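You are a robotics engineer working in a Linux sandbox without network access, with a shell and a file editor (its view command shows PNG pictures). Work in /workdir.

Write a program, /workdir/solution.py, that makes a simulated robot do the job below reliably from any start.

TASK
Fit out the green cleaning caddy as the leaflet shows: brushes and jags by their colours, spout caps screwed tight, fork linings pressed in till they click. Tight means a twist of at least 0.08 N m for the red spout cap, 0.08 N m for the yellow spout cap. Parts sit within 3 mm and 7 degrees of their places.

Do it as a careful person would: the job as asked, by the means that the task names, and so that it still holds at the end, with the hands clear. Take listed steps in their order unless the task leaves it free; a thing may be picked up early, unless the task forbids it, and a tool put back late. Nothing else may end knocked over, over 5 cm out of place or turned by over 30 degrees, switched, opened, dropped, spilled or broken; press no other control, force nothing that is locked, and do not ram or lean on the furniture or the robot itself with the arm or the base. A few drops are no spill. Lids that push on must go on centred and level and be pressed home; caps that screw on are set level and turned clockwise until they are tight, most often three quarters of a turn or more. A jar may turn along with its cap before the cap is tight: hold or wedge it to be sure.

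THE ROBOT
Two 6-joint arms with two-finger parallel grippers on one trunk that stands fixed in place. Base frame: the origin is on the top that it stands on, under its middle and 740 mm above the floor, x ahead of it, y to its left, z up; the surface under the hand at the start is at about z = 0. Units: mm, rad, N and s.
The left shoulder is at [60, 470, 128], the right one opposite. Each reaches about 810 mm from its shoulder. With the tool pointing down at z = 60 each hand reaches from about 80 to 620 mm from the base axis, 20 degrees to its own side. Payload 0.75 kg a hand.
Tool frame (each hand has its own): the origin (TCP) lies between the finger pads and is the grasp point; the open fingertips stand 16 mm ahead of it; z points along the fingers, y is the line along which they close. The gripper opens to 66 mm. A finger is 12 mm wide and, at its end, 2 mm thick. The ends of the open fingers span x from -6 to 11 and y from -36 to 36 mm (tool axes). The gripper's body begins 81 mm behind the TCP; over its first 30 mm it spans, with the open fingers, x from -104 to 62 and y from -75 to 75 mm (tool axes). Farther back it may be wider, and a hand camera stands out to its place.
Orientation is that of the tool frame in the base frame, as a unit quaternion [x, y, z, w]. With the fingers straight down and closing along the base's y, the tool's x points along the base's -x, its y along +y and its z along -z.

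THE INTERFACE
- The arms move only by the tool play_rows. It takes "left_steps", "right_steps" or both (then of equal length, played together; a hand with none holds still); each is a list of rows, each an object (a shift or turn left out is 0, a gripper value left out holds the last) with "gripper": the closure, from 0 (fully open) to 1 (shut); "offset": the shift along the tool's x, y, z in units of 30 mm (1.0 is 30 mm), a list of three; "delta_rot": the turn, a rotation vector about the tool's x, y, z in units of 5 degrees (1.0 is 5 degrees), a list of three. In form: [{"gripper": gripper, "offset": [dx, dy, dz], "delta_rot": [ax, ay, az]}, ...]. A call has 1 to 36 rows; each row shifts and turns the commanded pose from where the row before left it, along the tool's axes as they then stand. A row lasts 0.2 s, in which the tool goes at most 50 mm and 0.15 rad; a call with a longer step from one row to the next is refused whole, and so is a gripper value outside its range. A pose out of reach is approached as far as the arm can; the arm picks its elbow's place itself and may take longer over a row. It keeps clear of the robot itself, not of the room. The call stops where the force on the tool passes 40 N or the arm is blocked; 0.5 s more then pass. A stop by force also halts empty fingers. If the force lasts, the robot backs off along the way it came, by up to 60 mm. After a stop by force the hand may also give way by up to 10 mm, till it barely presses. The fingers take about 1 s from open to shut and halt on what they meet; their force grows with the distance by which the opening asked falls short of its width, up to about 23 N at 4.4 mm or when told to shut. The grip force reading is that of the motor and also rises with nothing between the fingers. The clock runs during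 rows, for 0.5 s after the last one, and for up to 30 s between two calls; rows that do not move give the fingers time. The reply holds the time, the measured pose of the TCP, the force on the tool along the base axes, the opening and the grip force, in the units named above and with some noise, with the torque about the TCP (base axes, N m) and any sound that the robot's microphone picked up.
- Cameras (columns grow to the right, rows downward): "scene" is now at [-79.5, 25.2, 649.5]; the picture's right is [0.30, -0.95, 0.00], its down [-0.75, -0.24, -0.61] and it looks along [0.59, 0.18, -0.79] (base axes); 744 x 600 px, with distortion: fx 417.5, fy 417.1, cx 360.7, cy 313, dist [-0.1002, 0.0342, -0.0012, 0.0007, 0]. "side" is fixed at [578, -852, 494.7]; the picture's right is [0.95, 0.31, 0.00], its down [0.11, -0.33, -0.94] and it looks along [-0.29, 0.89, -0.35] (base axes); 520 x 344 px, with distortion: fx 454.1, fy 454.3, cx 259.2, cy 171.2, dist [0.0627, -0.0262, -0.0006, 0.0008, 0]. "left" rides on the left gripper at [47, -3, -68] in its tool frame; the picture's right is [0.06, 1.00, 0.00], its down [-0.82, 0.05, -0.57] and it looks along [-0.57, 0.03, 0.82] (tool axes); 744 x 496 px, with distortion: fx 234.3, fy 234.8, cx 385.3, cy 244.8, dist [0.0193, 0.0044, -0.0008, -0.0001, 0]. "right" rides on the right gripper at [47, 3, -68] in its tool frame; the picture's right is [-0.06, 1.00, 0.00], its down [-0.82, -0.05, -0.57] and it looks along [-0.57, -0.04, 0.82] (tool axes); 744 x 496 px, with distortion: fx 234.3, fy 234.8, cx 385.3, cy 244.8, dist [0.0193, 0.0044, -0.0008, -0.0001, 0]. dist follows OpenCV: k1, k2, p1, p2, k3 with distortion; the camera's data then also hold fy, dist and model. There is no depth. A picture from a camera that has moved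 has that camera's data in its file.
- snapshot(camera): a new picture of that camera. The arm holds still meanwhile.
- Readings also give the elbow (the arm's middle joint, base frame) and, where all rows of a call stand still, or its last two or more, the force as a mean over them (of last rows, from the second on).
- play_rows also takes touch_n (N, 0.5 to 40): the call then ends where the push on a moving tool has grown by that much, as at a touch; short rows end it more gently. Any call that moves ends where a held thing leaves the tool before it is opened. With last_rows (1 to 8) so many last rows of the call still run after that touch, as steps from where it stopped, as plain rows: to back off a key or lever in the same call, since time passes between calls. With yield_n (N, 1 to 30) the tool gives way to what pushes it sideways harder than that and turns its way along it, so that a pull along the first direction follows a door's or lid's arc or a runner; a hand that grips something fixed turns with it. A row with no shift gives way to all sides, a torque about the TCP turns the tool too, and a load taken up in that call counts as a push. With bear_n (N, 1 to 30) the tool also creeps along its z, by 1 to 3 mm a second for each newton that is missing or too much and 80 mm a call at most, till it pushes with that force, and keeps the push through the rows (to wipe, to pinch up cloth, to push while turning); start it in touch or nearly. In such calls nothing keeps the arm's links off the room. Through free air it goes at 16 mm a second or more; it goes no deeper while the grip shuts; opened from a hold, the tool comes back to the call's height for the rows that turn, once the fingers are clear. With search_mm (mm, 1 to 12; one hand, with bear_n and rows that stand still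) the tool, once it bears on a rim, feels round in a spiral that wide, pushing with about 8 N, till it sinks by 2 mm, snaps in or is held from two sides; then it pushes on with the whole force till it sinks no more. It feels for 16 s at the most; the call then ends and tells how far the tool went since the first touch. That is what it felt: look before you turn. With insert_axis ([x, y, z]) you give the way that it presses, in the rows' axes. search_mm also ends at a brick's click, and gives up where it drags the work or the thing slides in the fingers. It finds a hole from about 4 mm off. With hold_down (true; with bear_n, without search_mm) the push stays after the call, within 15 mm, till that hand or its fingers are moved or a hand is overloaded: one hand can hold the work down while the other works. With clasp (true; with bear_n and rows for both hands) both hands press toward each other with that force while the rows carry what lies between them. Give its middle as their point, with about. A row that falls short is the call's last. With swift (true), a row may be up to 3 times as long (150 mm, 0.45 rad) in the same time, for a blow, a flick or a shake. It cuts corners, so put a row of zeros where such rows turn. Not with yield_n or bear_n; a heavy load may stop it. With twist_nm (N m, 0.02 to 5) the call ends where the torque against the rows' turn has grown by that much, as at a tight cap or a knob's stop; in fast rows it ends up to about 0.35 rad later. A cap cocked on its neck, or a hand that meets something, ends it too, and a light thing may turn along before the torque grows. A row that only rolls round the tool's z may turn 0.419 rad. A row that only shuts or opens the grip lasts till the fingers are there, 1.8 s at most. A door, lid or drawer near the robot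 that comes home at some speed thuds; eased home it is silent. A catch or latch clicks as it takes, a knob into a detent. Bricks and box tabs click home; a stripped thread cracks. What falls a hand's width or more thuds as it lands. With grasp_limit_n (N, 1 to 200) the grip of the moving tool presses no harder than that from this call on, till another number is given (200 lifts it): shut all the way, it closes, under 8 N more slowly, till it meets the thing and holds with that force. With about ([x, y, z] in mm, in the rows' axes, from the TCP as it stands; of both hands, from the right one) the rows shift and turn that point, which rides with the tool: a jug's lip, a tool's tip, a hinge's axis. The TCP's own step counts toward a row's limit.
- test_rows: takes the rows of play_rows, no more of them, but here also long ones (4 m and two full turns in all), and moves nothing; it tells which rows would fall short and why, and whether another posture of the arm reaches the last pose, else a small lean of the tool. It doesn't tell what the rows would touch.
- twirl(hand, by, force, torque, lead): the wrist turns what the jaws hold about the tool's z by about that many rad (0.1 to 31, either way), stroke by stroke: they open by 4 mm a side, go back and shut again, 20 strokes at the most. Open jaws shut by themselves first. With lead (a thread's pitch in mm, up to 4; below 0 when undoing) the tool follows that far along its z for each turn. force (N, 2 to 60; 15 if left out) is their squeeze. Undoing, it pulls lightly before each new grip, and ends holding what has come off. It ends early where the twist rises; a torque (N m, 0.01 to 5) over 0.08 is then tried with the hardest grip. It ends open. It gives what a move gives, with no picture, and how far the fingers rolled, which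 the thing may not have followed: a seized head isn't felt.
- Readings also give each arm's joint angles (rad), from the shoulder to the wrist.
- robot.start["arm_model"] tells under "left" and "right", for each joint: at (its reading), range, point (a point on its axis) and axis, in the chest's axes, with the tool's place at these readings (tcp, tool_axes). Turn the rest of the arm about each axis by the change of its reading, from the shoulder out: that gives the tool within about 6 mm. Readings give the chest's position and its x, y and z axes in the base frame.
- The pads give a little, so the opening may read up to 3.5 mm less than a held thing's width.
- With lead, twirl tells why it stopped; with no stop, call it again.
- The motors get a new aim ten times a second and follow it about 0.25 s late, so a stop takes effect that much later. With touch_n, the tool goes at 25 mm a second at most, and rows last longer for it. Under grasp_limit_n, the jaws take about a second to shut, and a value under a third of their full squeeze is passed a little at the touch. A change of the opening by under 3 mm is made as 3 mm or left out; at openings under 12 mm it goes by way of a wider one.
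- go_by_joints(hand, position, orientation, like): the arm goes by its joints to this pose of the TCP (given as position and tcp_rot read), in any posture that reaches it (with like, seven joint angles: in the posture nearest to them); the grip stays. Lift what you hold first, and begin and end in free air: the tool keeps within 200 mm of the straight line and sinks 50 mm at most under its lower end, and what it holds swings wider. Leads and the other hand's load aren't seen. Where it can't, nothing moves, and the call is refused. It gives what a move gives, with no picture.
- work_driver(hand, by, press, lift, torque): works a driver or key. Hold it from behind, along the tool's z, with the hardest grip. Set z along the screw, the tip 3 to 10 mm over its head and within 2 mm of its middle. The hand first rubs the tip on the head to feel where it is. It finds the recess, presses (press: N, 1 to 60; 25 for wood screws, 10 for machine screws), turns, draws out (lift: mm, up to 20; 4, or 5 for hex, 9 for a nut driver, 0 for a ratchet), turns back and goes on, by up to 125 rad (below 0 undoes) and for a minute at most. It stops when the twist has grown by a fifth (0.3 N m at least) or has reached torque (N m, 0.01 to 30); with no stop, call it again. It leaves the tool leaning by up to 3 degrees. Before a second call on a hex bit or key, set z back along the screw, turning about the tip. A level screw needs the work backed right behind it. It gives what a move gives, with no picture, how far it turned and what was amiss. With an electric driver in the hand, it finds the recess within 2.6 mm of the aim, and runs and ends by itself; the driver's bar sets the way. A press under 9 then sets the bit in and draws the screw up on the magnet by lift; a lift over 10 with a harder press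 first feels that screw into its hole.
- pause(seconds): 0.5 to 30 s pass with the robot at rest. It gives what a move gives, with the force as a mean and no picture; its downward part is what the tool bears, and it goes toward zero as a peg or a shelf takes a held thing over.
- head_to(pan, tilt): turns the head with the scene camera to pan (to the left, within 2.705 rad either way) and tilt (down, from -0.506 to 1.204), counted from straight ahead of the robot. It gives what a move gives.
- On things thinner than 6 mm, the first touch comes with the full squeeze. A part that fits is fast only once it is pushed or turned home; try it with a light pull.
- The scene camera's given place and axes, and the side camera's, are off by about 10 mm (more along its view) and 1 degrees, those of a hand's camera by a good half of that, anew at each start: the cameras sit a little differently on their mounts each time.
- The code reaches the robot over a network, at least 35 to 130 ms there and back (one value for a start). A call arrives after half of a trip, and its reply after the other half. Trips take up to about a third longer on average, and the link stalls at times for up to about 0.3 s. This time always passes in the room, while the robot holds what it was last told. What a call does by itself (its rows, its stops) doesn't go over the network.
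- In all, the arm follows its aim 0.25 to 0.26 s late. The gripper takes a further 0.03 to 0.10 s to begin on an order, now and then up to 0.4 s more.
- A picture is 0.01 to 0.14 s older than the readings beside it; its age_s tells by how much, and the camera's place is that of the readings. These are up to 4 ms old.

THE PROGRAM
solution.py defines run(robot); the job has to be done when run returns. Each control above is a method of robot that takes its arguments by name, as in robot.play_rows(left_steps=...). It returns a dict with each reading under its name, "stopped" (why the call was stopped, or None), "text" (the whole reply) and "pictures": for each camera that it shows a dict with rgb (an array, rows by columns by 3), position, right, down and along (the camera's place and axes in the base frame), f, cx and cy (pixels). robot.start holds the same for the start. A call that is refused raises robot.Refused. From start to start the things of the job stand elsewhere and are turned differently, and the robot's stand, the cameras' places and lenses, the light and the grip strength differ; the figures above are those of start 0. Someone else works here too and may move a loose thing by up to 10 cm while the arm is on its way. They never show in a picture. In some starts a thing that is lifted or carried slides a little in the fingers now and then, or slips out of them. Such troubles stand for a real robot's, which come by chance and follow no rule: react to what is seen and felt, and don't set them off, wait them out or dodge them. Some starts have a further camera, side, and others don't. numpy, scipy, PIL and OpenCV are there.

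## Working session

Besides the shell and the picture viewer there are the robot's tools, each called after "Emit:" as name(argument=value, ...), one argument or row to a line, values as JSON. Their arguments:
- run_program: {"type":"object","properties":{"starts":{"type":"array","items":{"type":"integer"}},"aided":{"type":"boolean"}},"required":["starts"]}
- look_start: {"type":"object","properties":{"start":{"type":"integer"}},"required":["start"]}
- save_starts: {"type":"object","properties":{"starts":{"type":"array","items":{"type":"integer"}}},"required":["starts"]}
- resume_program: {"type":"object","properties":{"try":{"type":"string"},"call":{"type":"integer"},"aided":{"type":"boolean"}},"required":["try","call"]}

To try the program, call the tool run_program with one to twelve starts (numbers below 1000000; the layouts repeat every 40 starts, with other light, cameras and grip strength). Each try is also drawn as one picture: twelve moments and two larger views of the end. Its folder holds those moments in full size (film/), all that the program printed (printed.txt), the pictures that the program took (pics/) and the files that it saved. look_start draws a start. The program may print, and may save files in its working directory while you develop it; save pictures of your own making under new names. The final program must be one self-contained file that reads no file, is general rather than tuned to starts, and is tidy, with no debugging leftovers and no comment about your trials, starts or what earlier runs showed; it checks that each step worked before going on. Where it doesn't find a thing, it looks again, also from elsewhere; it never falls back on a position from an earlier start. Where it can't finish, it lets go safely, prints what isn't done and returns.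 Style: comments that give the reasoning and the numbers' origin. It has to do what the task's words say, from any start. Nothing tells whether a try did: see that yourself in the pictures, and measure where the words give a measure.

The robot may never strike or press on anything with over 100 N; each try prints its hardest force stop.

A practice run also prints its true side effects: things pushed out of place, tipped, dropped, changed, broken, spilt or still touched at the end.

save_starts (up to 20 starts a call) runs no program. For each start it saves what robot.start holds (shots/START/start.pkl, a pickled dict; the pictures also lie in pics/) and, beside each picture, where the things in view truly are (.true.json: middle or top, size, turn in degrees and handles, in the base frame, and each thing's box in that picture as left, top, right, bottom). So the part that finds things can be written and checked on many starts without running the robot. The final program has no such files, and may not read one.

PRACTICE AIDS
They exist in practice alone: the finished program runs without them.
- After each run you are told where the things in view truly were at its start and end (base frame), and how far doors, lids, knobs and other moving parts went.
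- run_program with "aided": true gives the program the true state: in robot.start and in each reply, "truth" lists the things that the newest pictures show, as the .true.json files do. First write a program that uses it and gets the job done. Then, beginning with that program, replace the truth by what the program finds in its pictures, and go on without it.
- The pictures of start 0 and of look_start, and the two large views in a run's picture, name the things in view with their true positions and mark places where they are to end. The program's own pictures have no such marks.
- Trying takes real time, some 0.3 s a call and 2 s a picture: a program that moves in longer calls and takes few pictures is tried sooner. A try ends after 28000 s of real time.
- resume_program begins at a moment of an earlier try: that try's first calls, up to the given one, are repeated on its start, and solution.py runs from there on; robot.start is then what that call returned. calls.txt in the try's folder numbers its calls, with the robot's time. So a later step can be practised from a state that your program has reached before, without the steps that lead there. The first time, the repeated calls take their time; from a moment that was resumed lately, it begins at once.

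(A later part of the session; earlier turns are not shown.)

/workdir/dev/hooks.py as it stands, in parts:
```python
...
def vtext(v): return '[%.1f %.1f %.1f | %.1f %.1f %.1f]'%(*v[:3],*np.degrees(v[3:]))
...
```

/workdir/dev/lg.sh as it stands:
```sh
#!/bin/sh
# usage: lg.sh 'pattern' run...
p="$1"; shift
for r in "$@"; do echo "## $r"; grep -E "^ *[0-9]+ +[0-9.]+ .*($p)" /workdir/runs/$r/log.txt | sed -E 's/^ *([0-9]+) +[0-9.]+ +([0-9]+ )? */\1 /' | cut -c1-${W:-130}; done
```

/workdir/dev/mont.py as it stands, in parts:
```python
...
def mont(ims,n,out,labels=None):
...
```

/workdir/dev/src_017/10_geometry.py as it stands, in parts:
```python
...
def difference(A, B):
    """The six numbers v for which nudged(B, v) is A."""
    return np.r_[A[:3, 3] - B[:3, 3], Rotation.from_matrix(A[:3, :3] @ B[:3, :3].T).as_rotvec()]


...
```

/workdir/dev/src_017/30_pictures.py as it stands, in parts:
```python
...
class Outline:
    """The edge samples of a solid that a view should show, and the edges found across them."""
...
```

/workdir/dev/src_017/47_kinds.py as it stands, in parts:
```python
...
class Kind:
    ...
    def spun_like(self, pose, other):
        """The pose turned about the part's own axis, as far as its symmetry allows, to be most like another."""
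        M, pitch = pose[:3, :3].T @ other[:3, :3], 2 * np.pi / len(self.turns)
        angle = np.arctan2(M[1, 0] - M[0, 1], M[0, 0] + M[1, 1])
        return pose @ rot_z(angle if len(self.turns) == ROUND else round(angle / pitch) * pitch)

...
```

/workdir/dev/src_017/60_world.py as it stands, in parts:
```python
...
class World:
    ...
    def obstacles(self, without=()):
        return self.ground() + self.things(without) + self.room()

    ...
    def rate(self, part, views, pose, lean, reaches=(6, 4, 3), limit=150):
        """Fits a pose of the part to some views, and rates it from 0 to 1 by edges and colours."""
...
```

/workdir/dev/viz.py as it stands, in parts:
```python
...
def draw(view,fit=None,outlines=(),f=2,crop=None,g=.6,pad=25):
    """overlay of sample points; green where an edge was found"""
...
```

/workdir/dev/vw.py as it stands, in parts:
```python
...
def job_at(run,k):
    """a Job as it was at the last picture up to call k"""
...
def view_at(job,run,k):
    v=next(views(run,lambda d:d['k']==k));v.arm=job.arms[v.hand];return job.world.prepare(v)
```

View /workdir/pics/a.png

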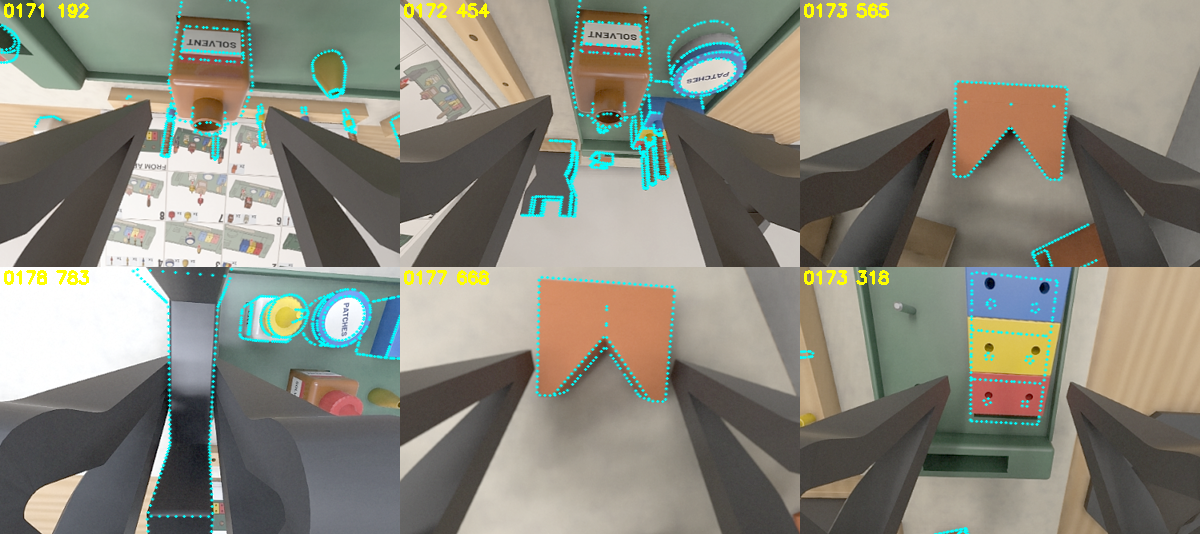

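```bash
cd /workdir/dev; W=110 ./lg.sh 'feel|trim|confirm|together' 017_start8 | sed -n '/^71[0-9]/,/^746/p' | cut -c1-100; cat > i1.py <<'E'
from vw import *
import sys
ims=[]
for run,k in (('017_start1',192),('017_start2',454),('017_start5',446)):
    job=job_at(run,k);v=view_at(job,run,k);W=job.world;pl=job.PL['solvent bottle'];part=next(p for p in W.parts if p.kind is pl.kind)
    goal=pl.kind.spun_like(job.goal(pl),part.pose)
    for lean,re in ((0.04,(8,6,4,3)),(0.04,(4,3)),(0.012,(6,4,3))):
        m=W.rate(part,[v],goal,lean,re,250);print(run,lean,re,'%.2f'%m.score,core.vtext(difference(m.pose,goal)))
    o=Outline(v,pl.kind.solid,goal,W.obstacles([part]),400)
    ims.append(draw(v,outlines=[o],f=400,crop='auto',g=.55,pad=10))
mont(ims,3,'a',['']*3)
E
python3 i1.py
```

```text
712 trim 0.93 98 [ 1.12 -0.26 -0.76] [ 0.02  0.16 -0.26] -0.38
712 confirm fork 0.70 (443.3,545.1,84.9 t0.7 a7 y0.2) err -1.7,0.1,-0.1 t0
712 together 3 0.77 (443.7,545.2,84.9 t0.5 a0 y0.1) err -1.3,0.2,-0.1 t0
718 trim 0.89 48 [ 0.34 -0.07 -0.08] [-0.07 -0.04 -0.26] 0.02
718 confirm fork 0.73 (443.5,545.2,84.7 t1.6 a-8 y-0.0) err -1.5,0.2,-0.3 t0
718 together 3 0.69 (443.8,545.1,84.6 t1.3 a-4 y0.0) err -1.2,0.1,-0.4 t0
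726 trim 0.93 165 [-0.48 -0.37  0.28] [ 0.    0.13 -0.22] -0.00
730 feel r0.0 level 42.3 [ 0.43 -0.68 42.05] [ 3.4 -3.7  0.5]
731 feel r0.0 level 39.1 [ 0.45 -0.05 41.26] [0.2 0.9 3.6]
732 feel r1.0 level 38.9 [ 0.41 -0.19 41.16] [ 1.2 -0.3 -0.7]
733 feel r1.4 level 36.8 [ 0.67 -0.43 41.03] [ 1.1 -3.4  3. ]
734 feel r1.8 level 36.4 [-0.46  0.22 40.96] [ 0.2 -1.   0.8]
735 feel r2.2 level 34.9 [ 0.56 -0.95 41.03] [ 0.7 -1.5  1.9]
736 feel r2.6 level 34.0 [ 0.11 -0.61 40.92] [-3.5  6.8  4.7]
737 feel r3.0 level 34.3 [ 0.04 -0.42 40.8 ] [ 3.9 -5.1  2.4]
738 feel r3.4 level 33.6 [-1.48  0.25 40.34] [-3.4  3.6  3.7]
739 feel r3.8 level 33.4 [-0.45 -1.4  40.43] [ 1.7 -3.9  4. ]
740 feel r4.2 level 33.4 [-1.82  0.49 39.89] [-1.2  2.1  3. ]
741 feel r4.6 level 33.0 [-0.74 -1.06 40.17] [ 1.5 -4.4  5.8]
742 feel r5.0 level 33.8 [-2.91  0.88 39.58] [-2.5  4.2  1.8]
745 trim 0.93 178 [-0.59 -0.09 -0.09] [ 0.05  0.13 -0.22] -0.05
749 feel r0.0 level 42.0 [-0.35 -0.43 42.18] [ 2.8 -2.9  0.3]
750 feel r0.0 level 38.7 [-0.3  -0.18 40.79] [ 1.6 -2.9  6.9]
751 feel r1.0 level 40.0 [-0.43  0.16 40.92] [ 0.7  0.3 -1. ]
752 feel r1.4 level 37.7 [ 0.55 -0.76 40.93] [ 0.4 -0.7  1.4]
753 feel r1.8 level 36.6 [ 0.45 -0.73 40.77] [-0.9  1.4  1.1]
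754 feel r2.2 level 35.3 [ 1.41 -0.91 40.78] [ 0.9 -1.9  1.2]
755 feel r2.6 level 34.0 [ 1.13 -0.76 40.54] [-3.8  6.   4.4]
756 feel r3.0 level 34.2 [ 1.23 -1.22 40.43] [ 2.6 -4.2  5.7]
757 feel r3.4 level 34.9 [ 0.59 -0.44 40.22] [-0.5  1.   4.9]
758 feel r3.8 level 35.3 [ 1.67 -1.17 40.5 ] [ 2.5 -4.3  3.8]
759 feel r4.2 level 35.3 [ 0.15 -0.08 40.33] [-3.5  4.3  2.6]
760 feel r4.6 level 34.6 [ 1.73 -1.84 40.38] [ 2.8 -5.   4.5]
761 feel r5.0 level 34.8 [-2.    0.71 39.92] [-2.6  3.7  1.6]
764 trim 0.92 166 [-0.48 -0.19  0.25] [ 0.06  0.12 -0.22] -0.01
768 feel r0.0 level 42.6 [-0.06 -0.91 41.19] [ 2.7 -3.7 -0.3]
769 feel r0.0 level 39.1 [-0.25 -0.33 40.51] [ 2.4 -1.5  4.8]
770 feel r1.0 level 39.5 [ 0.49  0.31 40.24] [ 0.8 -2.  -1.2]
771 feel r1.4 level 37.1 [ 1.4  -0.62 40.5 ] [ 0.2 -1.4  2.1]
772 feel r1.8 level 36.3 [ 0.45 -0.28 40.32] [-2.4  3.  -1.8]
773 feel r2.2 level 33.7 [ 1.26 -0.89 40.35] [ 2.  -2.8  1. ]
774 feel r2.6 level 32.3 [ 0.84 -1.44 40.04] [-3.8  5.7  8.2]
775 feel r3.0 level 34.2 [ 1.23 -1.26 39.92] [ 4.4 -4.7  3.9]
776 feel r3.4 level 34.2 [ 0.02 -0.04 39.75] [-2.1  2.9  2.8]
777 feel r3.8 level 33.7 [ 0.74 -1.23 39.66] [ 2.1 -3.8  4.9]
778 feel r4.2 level 34.1 [ 0.26 -0.26 39.56] [-2.4  3.8  3.9]
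779 feel r4.6 level 34.0 [ 1.42 -1.58 39.55] [ 1.5 -4.2  5.7]
780 feel r5.0 level 34.8 [-1.89  0.47 39.04] [-3.2  4.3  1.8]
783 trim 0.90 164 [-0.17 -0.21  0.14] [ 0.02  0.05 -0.22] -0.00
787 feel r0.0 level 42.3 [ 0.94  0.18 42.11] [ 4.5 -5.   0.2]
788 feel r0.0 level 38.9 [ 1.19 -0.15 39.6 ] [ 3.4 -3.5  1.7]
789 feel r0.0 level 36.9 [ 1.    0.   39.44] [ 2.4 -1.8  5. ]
790 feel r1.0 level 37.3 [ 0.59  0.   39.21] [ 3.  -3.3  1.8]
791 feel r1.4 level 36.3 [ 1.   -0.28 39.16] [-0.6 -1.   1.7]
792 feel r1.8 level 35.3 [ 0.97 -0.37 39.12] [0.4 1.1 4.1]
793 feel r2.2 level 35.3 [ 1.17 -0.33 39.  ] [ 2.5 -4.1  2.9]
794 feel r2.6 level 34.8 [ 0.2  -0.03 38.85] [-3.3  3.7  2.1]
795 feel r3.0 level 34.0 [ 0.91 -0.63 38.98] [ 2.2 -4.6  3.6]
796 feel r3.4 level 33.8 [-0.11  0.41 38.76] [-3.2  3.5  2.7]
797 feel r3.8 level 33.2 [ 0.81 -0.98 38.92] [ 2.4 -4.5  4.8]
798 feel r4.2 level 33.6 [-0.28  0.34 38.61] [-2.4  3.4  4.2]
799 feel r4.6 level 33.7 [ 0.68 -1.01 38.43] [ 2.6 -5.   3.5]
800 feel r5.0 level 33.4 [-1.23  0.78 37.95] [-2.6  4.3  3.1]
805 trim 0.92 136 [-0.26  0.22 -0.19] [ 0.1   0.03 -0.12] -0.02
808 trim 0.98 135 [-0.32  0.19 -0.19] [ 0.01  0.1  -0.06] -0.01
017_start1 0.04 (8, 6, 4, 3) 0.60 [9.0 -0.2 1.3 | 0.0 -9.7 0.0]
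017_start1 0.04 (4, 3) 0.67 [1.9 -0.3 -1.6 | -0.1 -0.0 -0.5]
017_start1 0.012 (6, 4, 3) 0.58 [8.1 -1.0 -0.0 | -0.5 -7.8 -1.2]
017_start2 0.04 (8, 6, 4, 3) 0.54 [0.5 7.6 -0.2 | 7.7 -0.1 -0.4]
017_start2 0.04 (4, 3) 0.62 [0.4 3.6 -1.9 | 1.9 -0.1 0.1]
017_start2 0.012 (6, 4, 3) 0.62 [0.2 3.9 -2.5 | 2.9 -0.0 0.1]
017_start5 0.04 (8, 6, 4, 3) 0.61 [-0.2 9.6 1.6 | 10.2 -0.1 -1.1]
017_start5 0.04 (4, 3) 0.65 [-0.6 2.7 -1.8 | 0.7 -0.1 0.1]
017_start5 0.012 (6, 4, 3) 0.62 [-0.8 4.3 -2.0 | 3.5 0.1 0.0]
```

View /workdir/pics/a.png

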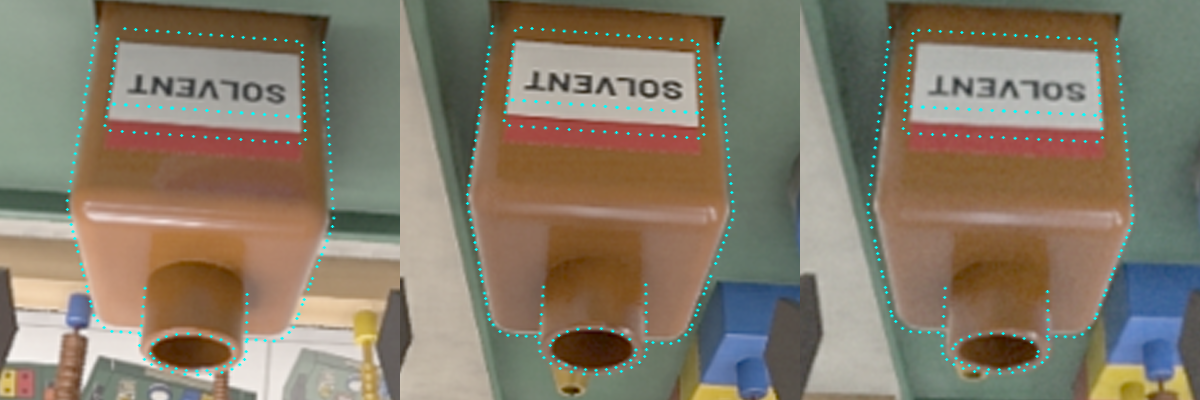

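```bash
cd /workdir; wc -l src/*.py; cat src/90_job.py
```

```text
   305 src/10_geometry.py
    83 src/20_kinematics.py
   284 src/30_pictures.py
    42 src/40_hand.py
   107 src/45_models.py
   142 src/47_kinds.py
   218 src/50_arms.py
   105 src/55_survey.py
   284 src/60_world.py
   278 src/70_planning.py
   135 src/80_bench.py
   291 src/90_job.py
  2274 total
# ======================================================================================
# The job
# ======================================================================================

class Job(Bench):
    HOVER = 9.0  # how far over its place's rim a part waits while the camera checks it
    PUSH = 4.0  # N; the force reading is good to about 1.5 N
    TOUCH = 12.0  # N; the joints' friction alone would set off a lighter stop

    def __init__(self, robot):
        super().__init__(robot)
        self.fitted = {}  # the part in each finished place, by the place's name

    def goal(self, place):
        return (self.fitted[place.host].pose if place.host else self.world.caddy) @ place.pose

    def reach(self, arm, target):
        """Moves in gently, and once more after a stop; tells if the tool has got there."""
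        for _ in range(2):
            if not arm.approach(target, self.TOUCH)["stopped"]:
                break
        return apart(arm.tool, target)[0] < 4

    # ---- taking a part and putting it down

    def take(self, plan):
        """Stands off the part until a picture from there leaves the plan as it is, then grips and lifts it."""
        part, pick, seen = plan.part, None, False
        for _ in range(6):
            pick = plan.pick(pick)
            if pick is None:
                return None
            arm = pick.arm
            note("pick", part.kind.name, arm.hand, "%.1f" % pick.cost, pose_text(pick.tool), pick.grasp.pinch.point, pick.opening)  # DEV
            off, turned = apart(arm.tool, backed_off(pick.tool))
            if seen and off < 10 and turned < 12 * DEG and abs(arm.width - pick.opening) < 4:
                break
            if arm.width > pick.opening + 2:
                arm.open_to(pick.opening)
            self.go(arm, backed_off(pick.tool))
            if arm.width < pick.opening - 2:
                arm.open_to(pick.opening)
            seen = self.world.confirm(part, self.look(arm, [part]))
            if not seen:
                raise Setback(f"the {part.kind.name} is no longer where it was")
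        part.shunned.append(pick.tool)
        on_part, expected = inv(part.pose) @ pick.tool, part.pose
        arm.line(backed_off(pick.tool))
        arrived = self.reach(arm, pick.tool)
        note("  at part", vtext(unstep(inv(pick.tool) @ arm.tool)))  # DEV
        if not arrived or not self.world.confirm(part, self.look(arm, [part])):
            raise Setback(f"the fingers did not get round the {part.kind.name}")
        target = part.kind.spun_like(part.pose, expected) @ on_part
        note("  shifted", vtext(unstep(inv(pick.tool) @ target)))  # DEV
        if apart(target, pick.tool)[0] > 6:
            raise Setback(f"the {part.kind.name} has moved")
        arm.settle(nudged(pick.tool, np.r_[target[:3, 3] - pick.tool[:3, 3], 0, 0, 0]), 0.9, tries=2)
        self.grip(arm, part, pick)
        return arm

    def grip(self, arm, part, pick):
        pinch, pose = pick.grasp.pinch, part.kind.spun_like(part.pose, pick.tool @ inv(pick.grasp.tool))
        lift = self.world.sunk(part) + 18
        arm.open_to(0)
        part.views, part.last_seen = [], part.middle
        note("  shut %.1f of %.1f" % (arm.width, pinch.width), vtext(unstep(inv(pose) @ arm.tool @ inv(pick.grasp.tool))))  # DEV
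        if not -3.5 < arm.width - pinch.width < 2.5:
            arm.open_to(pick.opening)
            raise Setback(f"the fingers did not close on the {part.kind.name} as they should")
        # The pads draw the part to the middle between them and square it with their faces.
        grip = inv(arm.tool) @ pose
        point, line = apply(grip, pinch.point), grip[:3, :3] @ pinch.axis
        square = swing(line, EY * np.sign(line[1]))
        arm.held, arm.pinch, part.pose = part, pinch, None
        arm.grip = arm.taken = shift(*point * (1, 0, 1)) @ turn(square) @ shift(*-point) @ grip
        arm.line(raised(arm.tool, lift), 8, learn=0)
        self.check_hold(arm)
        part.shunned = []

    def let_go(self, arm):
        """Opens the fingers with the arm relaxed, so that it doesn't spring, and backs off."""
        part, here = arm.held, arm.tool
        arm.anchor()
        arm.open_to(arm.pinch.width + Plan.RELEASE)
        part.pose, part.lean, part.views, arm.held = here @ arm.grip, LOOSE, [], None
        note("  released", vtext(unstep(inv(here) @ arm.tool)))  # DEV
        arm.line(backed_off(here), 10)

    def put_down(self, arm, pose):
        part = arm.held
        self.go(arm, raised(pose, 20) @ inv(arm.grip))
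        self.look(arm)
        self.reach(arm, raised(part.kind.spun_like(pose, arm.tool @ arm.grip), -1) @ inv(arm.grip))
        self.check_hold(arm)
        self.let_go(arm)
        self.world.confirm(part, self.look(arm, [part]))

    def make_room(self, plan):
        """Moves aside a neighbour that keeps the fingers from the part."""
        neighbour = plan.hindrance()
        if neighbour is None:
            raise Setback(f"the {plan.kind.name} can't be gripped where it lies")
        note("hindrance", neighbour.kind.name)  # DEV
        aside = Plan(self.world, self.arms, neighbour)
        arm = self.take(aside)
        if arm is None:
            raise Setback(f"the {neighbour.kind.name} can't be moved off the {plan.kind.name}")
        self.put_down(arm, aside.destination(arm)[0])

    # ---- fitting a part

    def shortfall(self, arm, place):
        """The held part's shift and turn away from its place."""
        held = arm.tool @ arm.grip
        return difference(held, place.kind.spun_like(self.goal(place), held))

    def sight_place(self, arm, place):
        """The tool's pose with the held part in its place, from a fresh picture of both."""
        view = self.look(arm)
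        if place.host:
            self.world.refit_seated(self.fitted[place.host], view)
        return place.kind.spun_like(self.goal(place), arm.tool @ arm.grip) @ inv(arm.grip)

    def feel_in(self, arm, place, target):
        """Lowers the held part with a light push. Wherever it is held up, it wipes round in a growing spiral.

        The holes have no chamfer and 0.4 to 0.6 mm of play, while pictures and joints err by a
        millimetre or two. A harder push would swing the part in the fingers. Tells if it got down.
        """
        foot, widest = arm.grip[:3, 3], 3.1 if place.kind.slender else 5.1

        def offset():
            return apply(arm.tool, foot) - apply(target, foot)

        centre, level, radius, angle, rim = np.zeros(3), offset()[2], 0.0, 0.0, None
        while radius < (1.1 if offset()[2] < min(4, place.depth - 9) else widest):
            before, bearing = offset()[2], arm.force[2] > self.PUSH / 2
            if before < (place.kind.drop or -5):
                return True
            level = max(level - np.clip((0.45 if radius else 0.9) * (self.PUSH - arm.force[2]), -2, 3.5), before - 8)
            middle = centre + level * EZ + bearing * (level - before) * (arm.yielding(foot) - EZ)
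            turns = angle + np.arange(1, 5) * np.pi / 4 if radius else [angle] * 2
            arm.wipe([shift(*middle + radius * rot_z(each)[:3, 0]) @ target for each in turns])
            self.check_hold(arm)
            note("    feel r%.1f level %.1f" % (radius, level), offset(), arm.force)  # DEV
            angle = turns[-1]
            if before - offset()[2] > 1.3 and arm.force[2] < self.PUSH:
                # Sunk after a wipe, the hand is where the hole holds it, unless the part swings.
                found = centre + (0.5 if place.kind.slender else 1) * (offset() * (1, 1, 0) - centre) * (radius > 0)
                centre, radius = found * min(1, 0.8 * widest / max(np.linalg.norm(found), 0.1)), 0.0
            else:
                rim, radius = offset()[2] if rim is None else rim, max(radius + 0.4, 1.0)
        return offset()[2] < min(4 + place.kind.drop, place.depth - 3.5) or rim - offset()[2] > place.depth - 3

    def insert(self, arm, place, pose):
        self.go(arm, raised(pose, place.depth + self.HOVER) @ inv(arm.grip))
        arm.sounds = ""
        for _ in range(4):
            target = self.sight_place(arm, place)
            arm.line(raised(target, place.depth + 4), 4)
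            arm.settle(raised(target, place.depth + 4), 0.8, arm.grip[:3, 3], 2)
            down = self.feel_in(arm, place, target)
            note("  down", down, vtext(self.shortfall(arm, place)), arm.force)  # DEV
            if down:
                return
            arm.line(raised(target, place.depth + self.HOVER), 5, learn=0)
            self.check_hold(arm)
        raise Setback(f"the {place.name} does not go in")

    def click_home(self, arm):
        """Presses ever harder, up to what a push fit may take, until the click is heard."""
        for force in (18, 25, 30):
            if "snap" not in arm.sounds:
                arm.press(force)
                note("  click", force, arm.force, arm.sounds)  # DEV
        return "snap" in arm.sounds

    def screw_tight(self, arm, part, place):
        """Turns a cap that sits on its neck, from straight above; the square pocket holds the bottle.

        The hand drifts as it twirls, so it is centred again between short goes. The cap counts as
        tight when a second go, freshly gripped, meets the full twist at once as well.
        """
        def over_cap(sunk):
            foot = self.goal(place)[:3, 3]
            tools = np.array([shift(*foot + (20 - sunk) * EZ) @ rot_z(k * np.pi / 12) @ DOWN for k in range(24)])
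            return tools[np.abs(arm.inverse(tools)[:, 5]).argmin()]

        arm.open_to(26.7 + place.kind.spare)
        self.go(arm, backed_off(over_cap(0)))
        self.world.refit_seated(self.fitted[place.host], self.look(arm, [part]))
        stops, rolled = 0, 0.0
        for _ in range(8):
            target = over_cap(min(2, rolled / 5))
            arm.line(target, 8)
            arm.settle(target, 0.8)
            reply = arm.call("twirl", hand=arm.hand, by=5.0, force=15, torque=CAP_TWIST, lead=CAP_PITCH)
            arm.adrift = True
            roll = float(reply["fingers rolled"])
            rolled += roll
            stops = 1 + stops * (roll < 1.2) if "twist" in (reply["stopped"] or "") else 0
            note("  twirl %.2f" % roll, reply["strokes"], vtext(difference(arm.tool, target)), reply["left_ft_torque"], arm.width, arm.sounds)  # DEV
            if stops == 2 or "nothing" in (reply["stopped"] or ""):
                break
        arm.line(backed_off(arm.tool), 10)
        return stops == 2 and rolled > np.pi

    def inspect(self, part, place, view):
        """Whether the picture has the part in its place."""
        goal = place.kind.spun_like(self.goal(place), part.pose)
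        match = self.world.rate(part, [view], goal, LOOSE, (8, 6, 4, 3), 250)
        off = difference(match.pose, goal)
        note("  inspect %.2f" % match.score, vtext(off), show(part, match))  # DEV
        slack = 7 if place.fix or place.kind.slender else 4  # a rod's height shows badly, and clicks and twists tell for themselves
        if match.score > FOUND - 0.08 and np.linalg.norm(off[:3]) < slack and np.linalg.norm(off[3:5]) < 5 * DEG:
            part.pose = goal if place.kind.slender else match.pose
            return True
        self.world.confirm(part, view)
        return False

    def advance(self, part, place):
        """Moves the part one step on: to a free spot or into its place. Tells if it is there now."""
        if part.pose is None:
            self.find(part)
        plan = Plan(self.world, self.arms, part, place, self.goal(place))
        arm = self.take(plan)
        if arm is None:
            self.make_room(plan)
            return False
        pose, there = plan.destination(arm)
        note("carry", there, pose_text(pose), pose_text(pose @ inv(arm.grip)))  # DEV
        if not there:
            self.put_down(arm, pose)
            return False
        self.insert(arm, place, pose)
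        clicked = place.fix != "click" or self.click_home(arm)
        self.let_go(arm)
        if not self.inspect(part, place, self.look(arm, [part])) or not clicked:
            raise Setback(f"the {place.name} does not sit in its place")
        if place.fix == "screw" and not self.screw_tight(arm, part, place):
            raise Setback(f"the {place.name} does not get tight")
        return True

    def recover(self, place=None):
        """After a setback: the hands put down what they hold and back off."""
        for arm in self.arms.values():
            if arm.held:
                onward = (place, self.goal(place)) if place and arm.held.kind is place.kind else ()
                self.put_down(arm, Plan(self.world, self.arms, arm.held, *onward).destination(arm, False)[0])
            elif gripper(round(arm.width)).gaps(arm.tool[None], self.world.obstacles(), 15)[0] < 12:
                arm.line(backed_off(arm.tool), 10)

    def fill(self, place):
        spare = [part for part in self.world.parts if part.kind is place.kind and not part.place]
        part = min(spare, key=lambda part: np.inf if part.pose is None else np.linalg.norm(part.middle - self.goal(place)[:3, 3]))
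        setbacks = 0
        for _ in range(14):
            try:
                self.recover(place)
                if setbacks == 5:
                    return
                if self.advance(part, place):
                    part.place, self.fitted[place.name] = place, part
                    return
            except (Setback, self.robot.Refused) as setback:
                note("SETBACK", setback)  # DEV
                setbacks = min(5, setbacks + 1)

    def review_caddy(self):
        """Looks over the finished places from two sides, and strikes off any whose part is gone."""
        views = list(self.sweep(190, [], [(0, 90), (0, -90)]))
        for name, part in list(self.fitted.items()):
            chosen = self.world.best_views(part, part.middle + 0.5 * part.kind.solid.radius * EZ, views)
            match = self.world.rate(part, chosen, part.pose, LOOSE) if chosen else NO_MATCH
            note("  final", name, len(chosen), "%.2f" % match.score, vtext(difference(match.pose, part.pose)) if chosen else "")  # DEV

    def run(self):
        self.survey()
        for _ in range(2):
            for place in chosen_places(self.world.places):
                if place.name not in self.fitted and (place.host is None or place.host in self.fitted):
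                    note("=====", place.name)  # DEV
                    self.fill(place)
        self.review_caddy()
        for arm in self.arms.values():
            self.rest(arm)
        print("Not done:", [place.name for place in chosen_places(self.world.places) if place.name not in self.fitted])


def run(robot):
    Job(robot).run()
```

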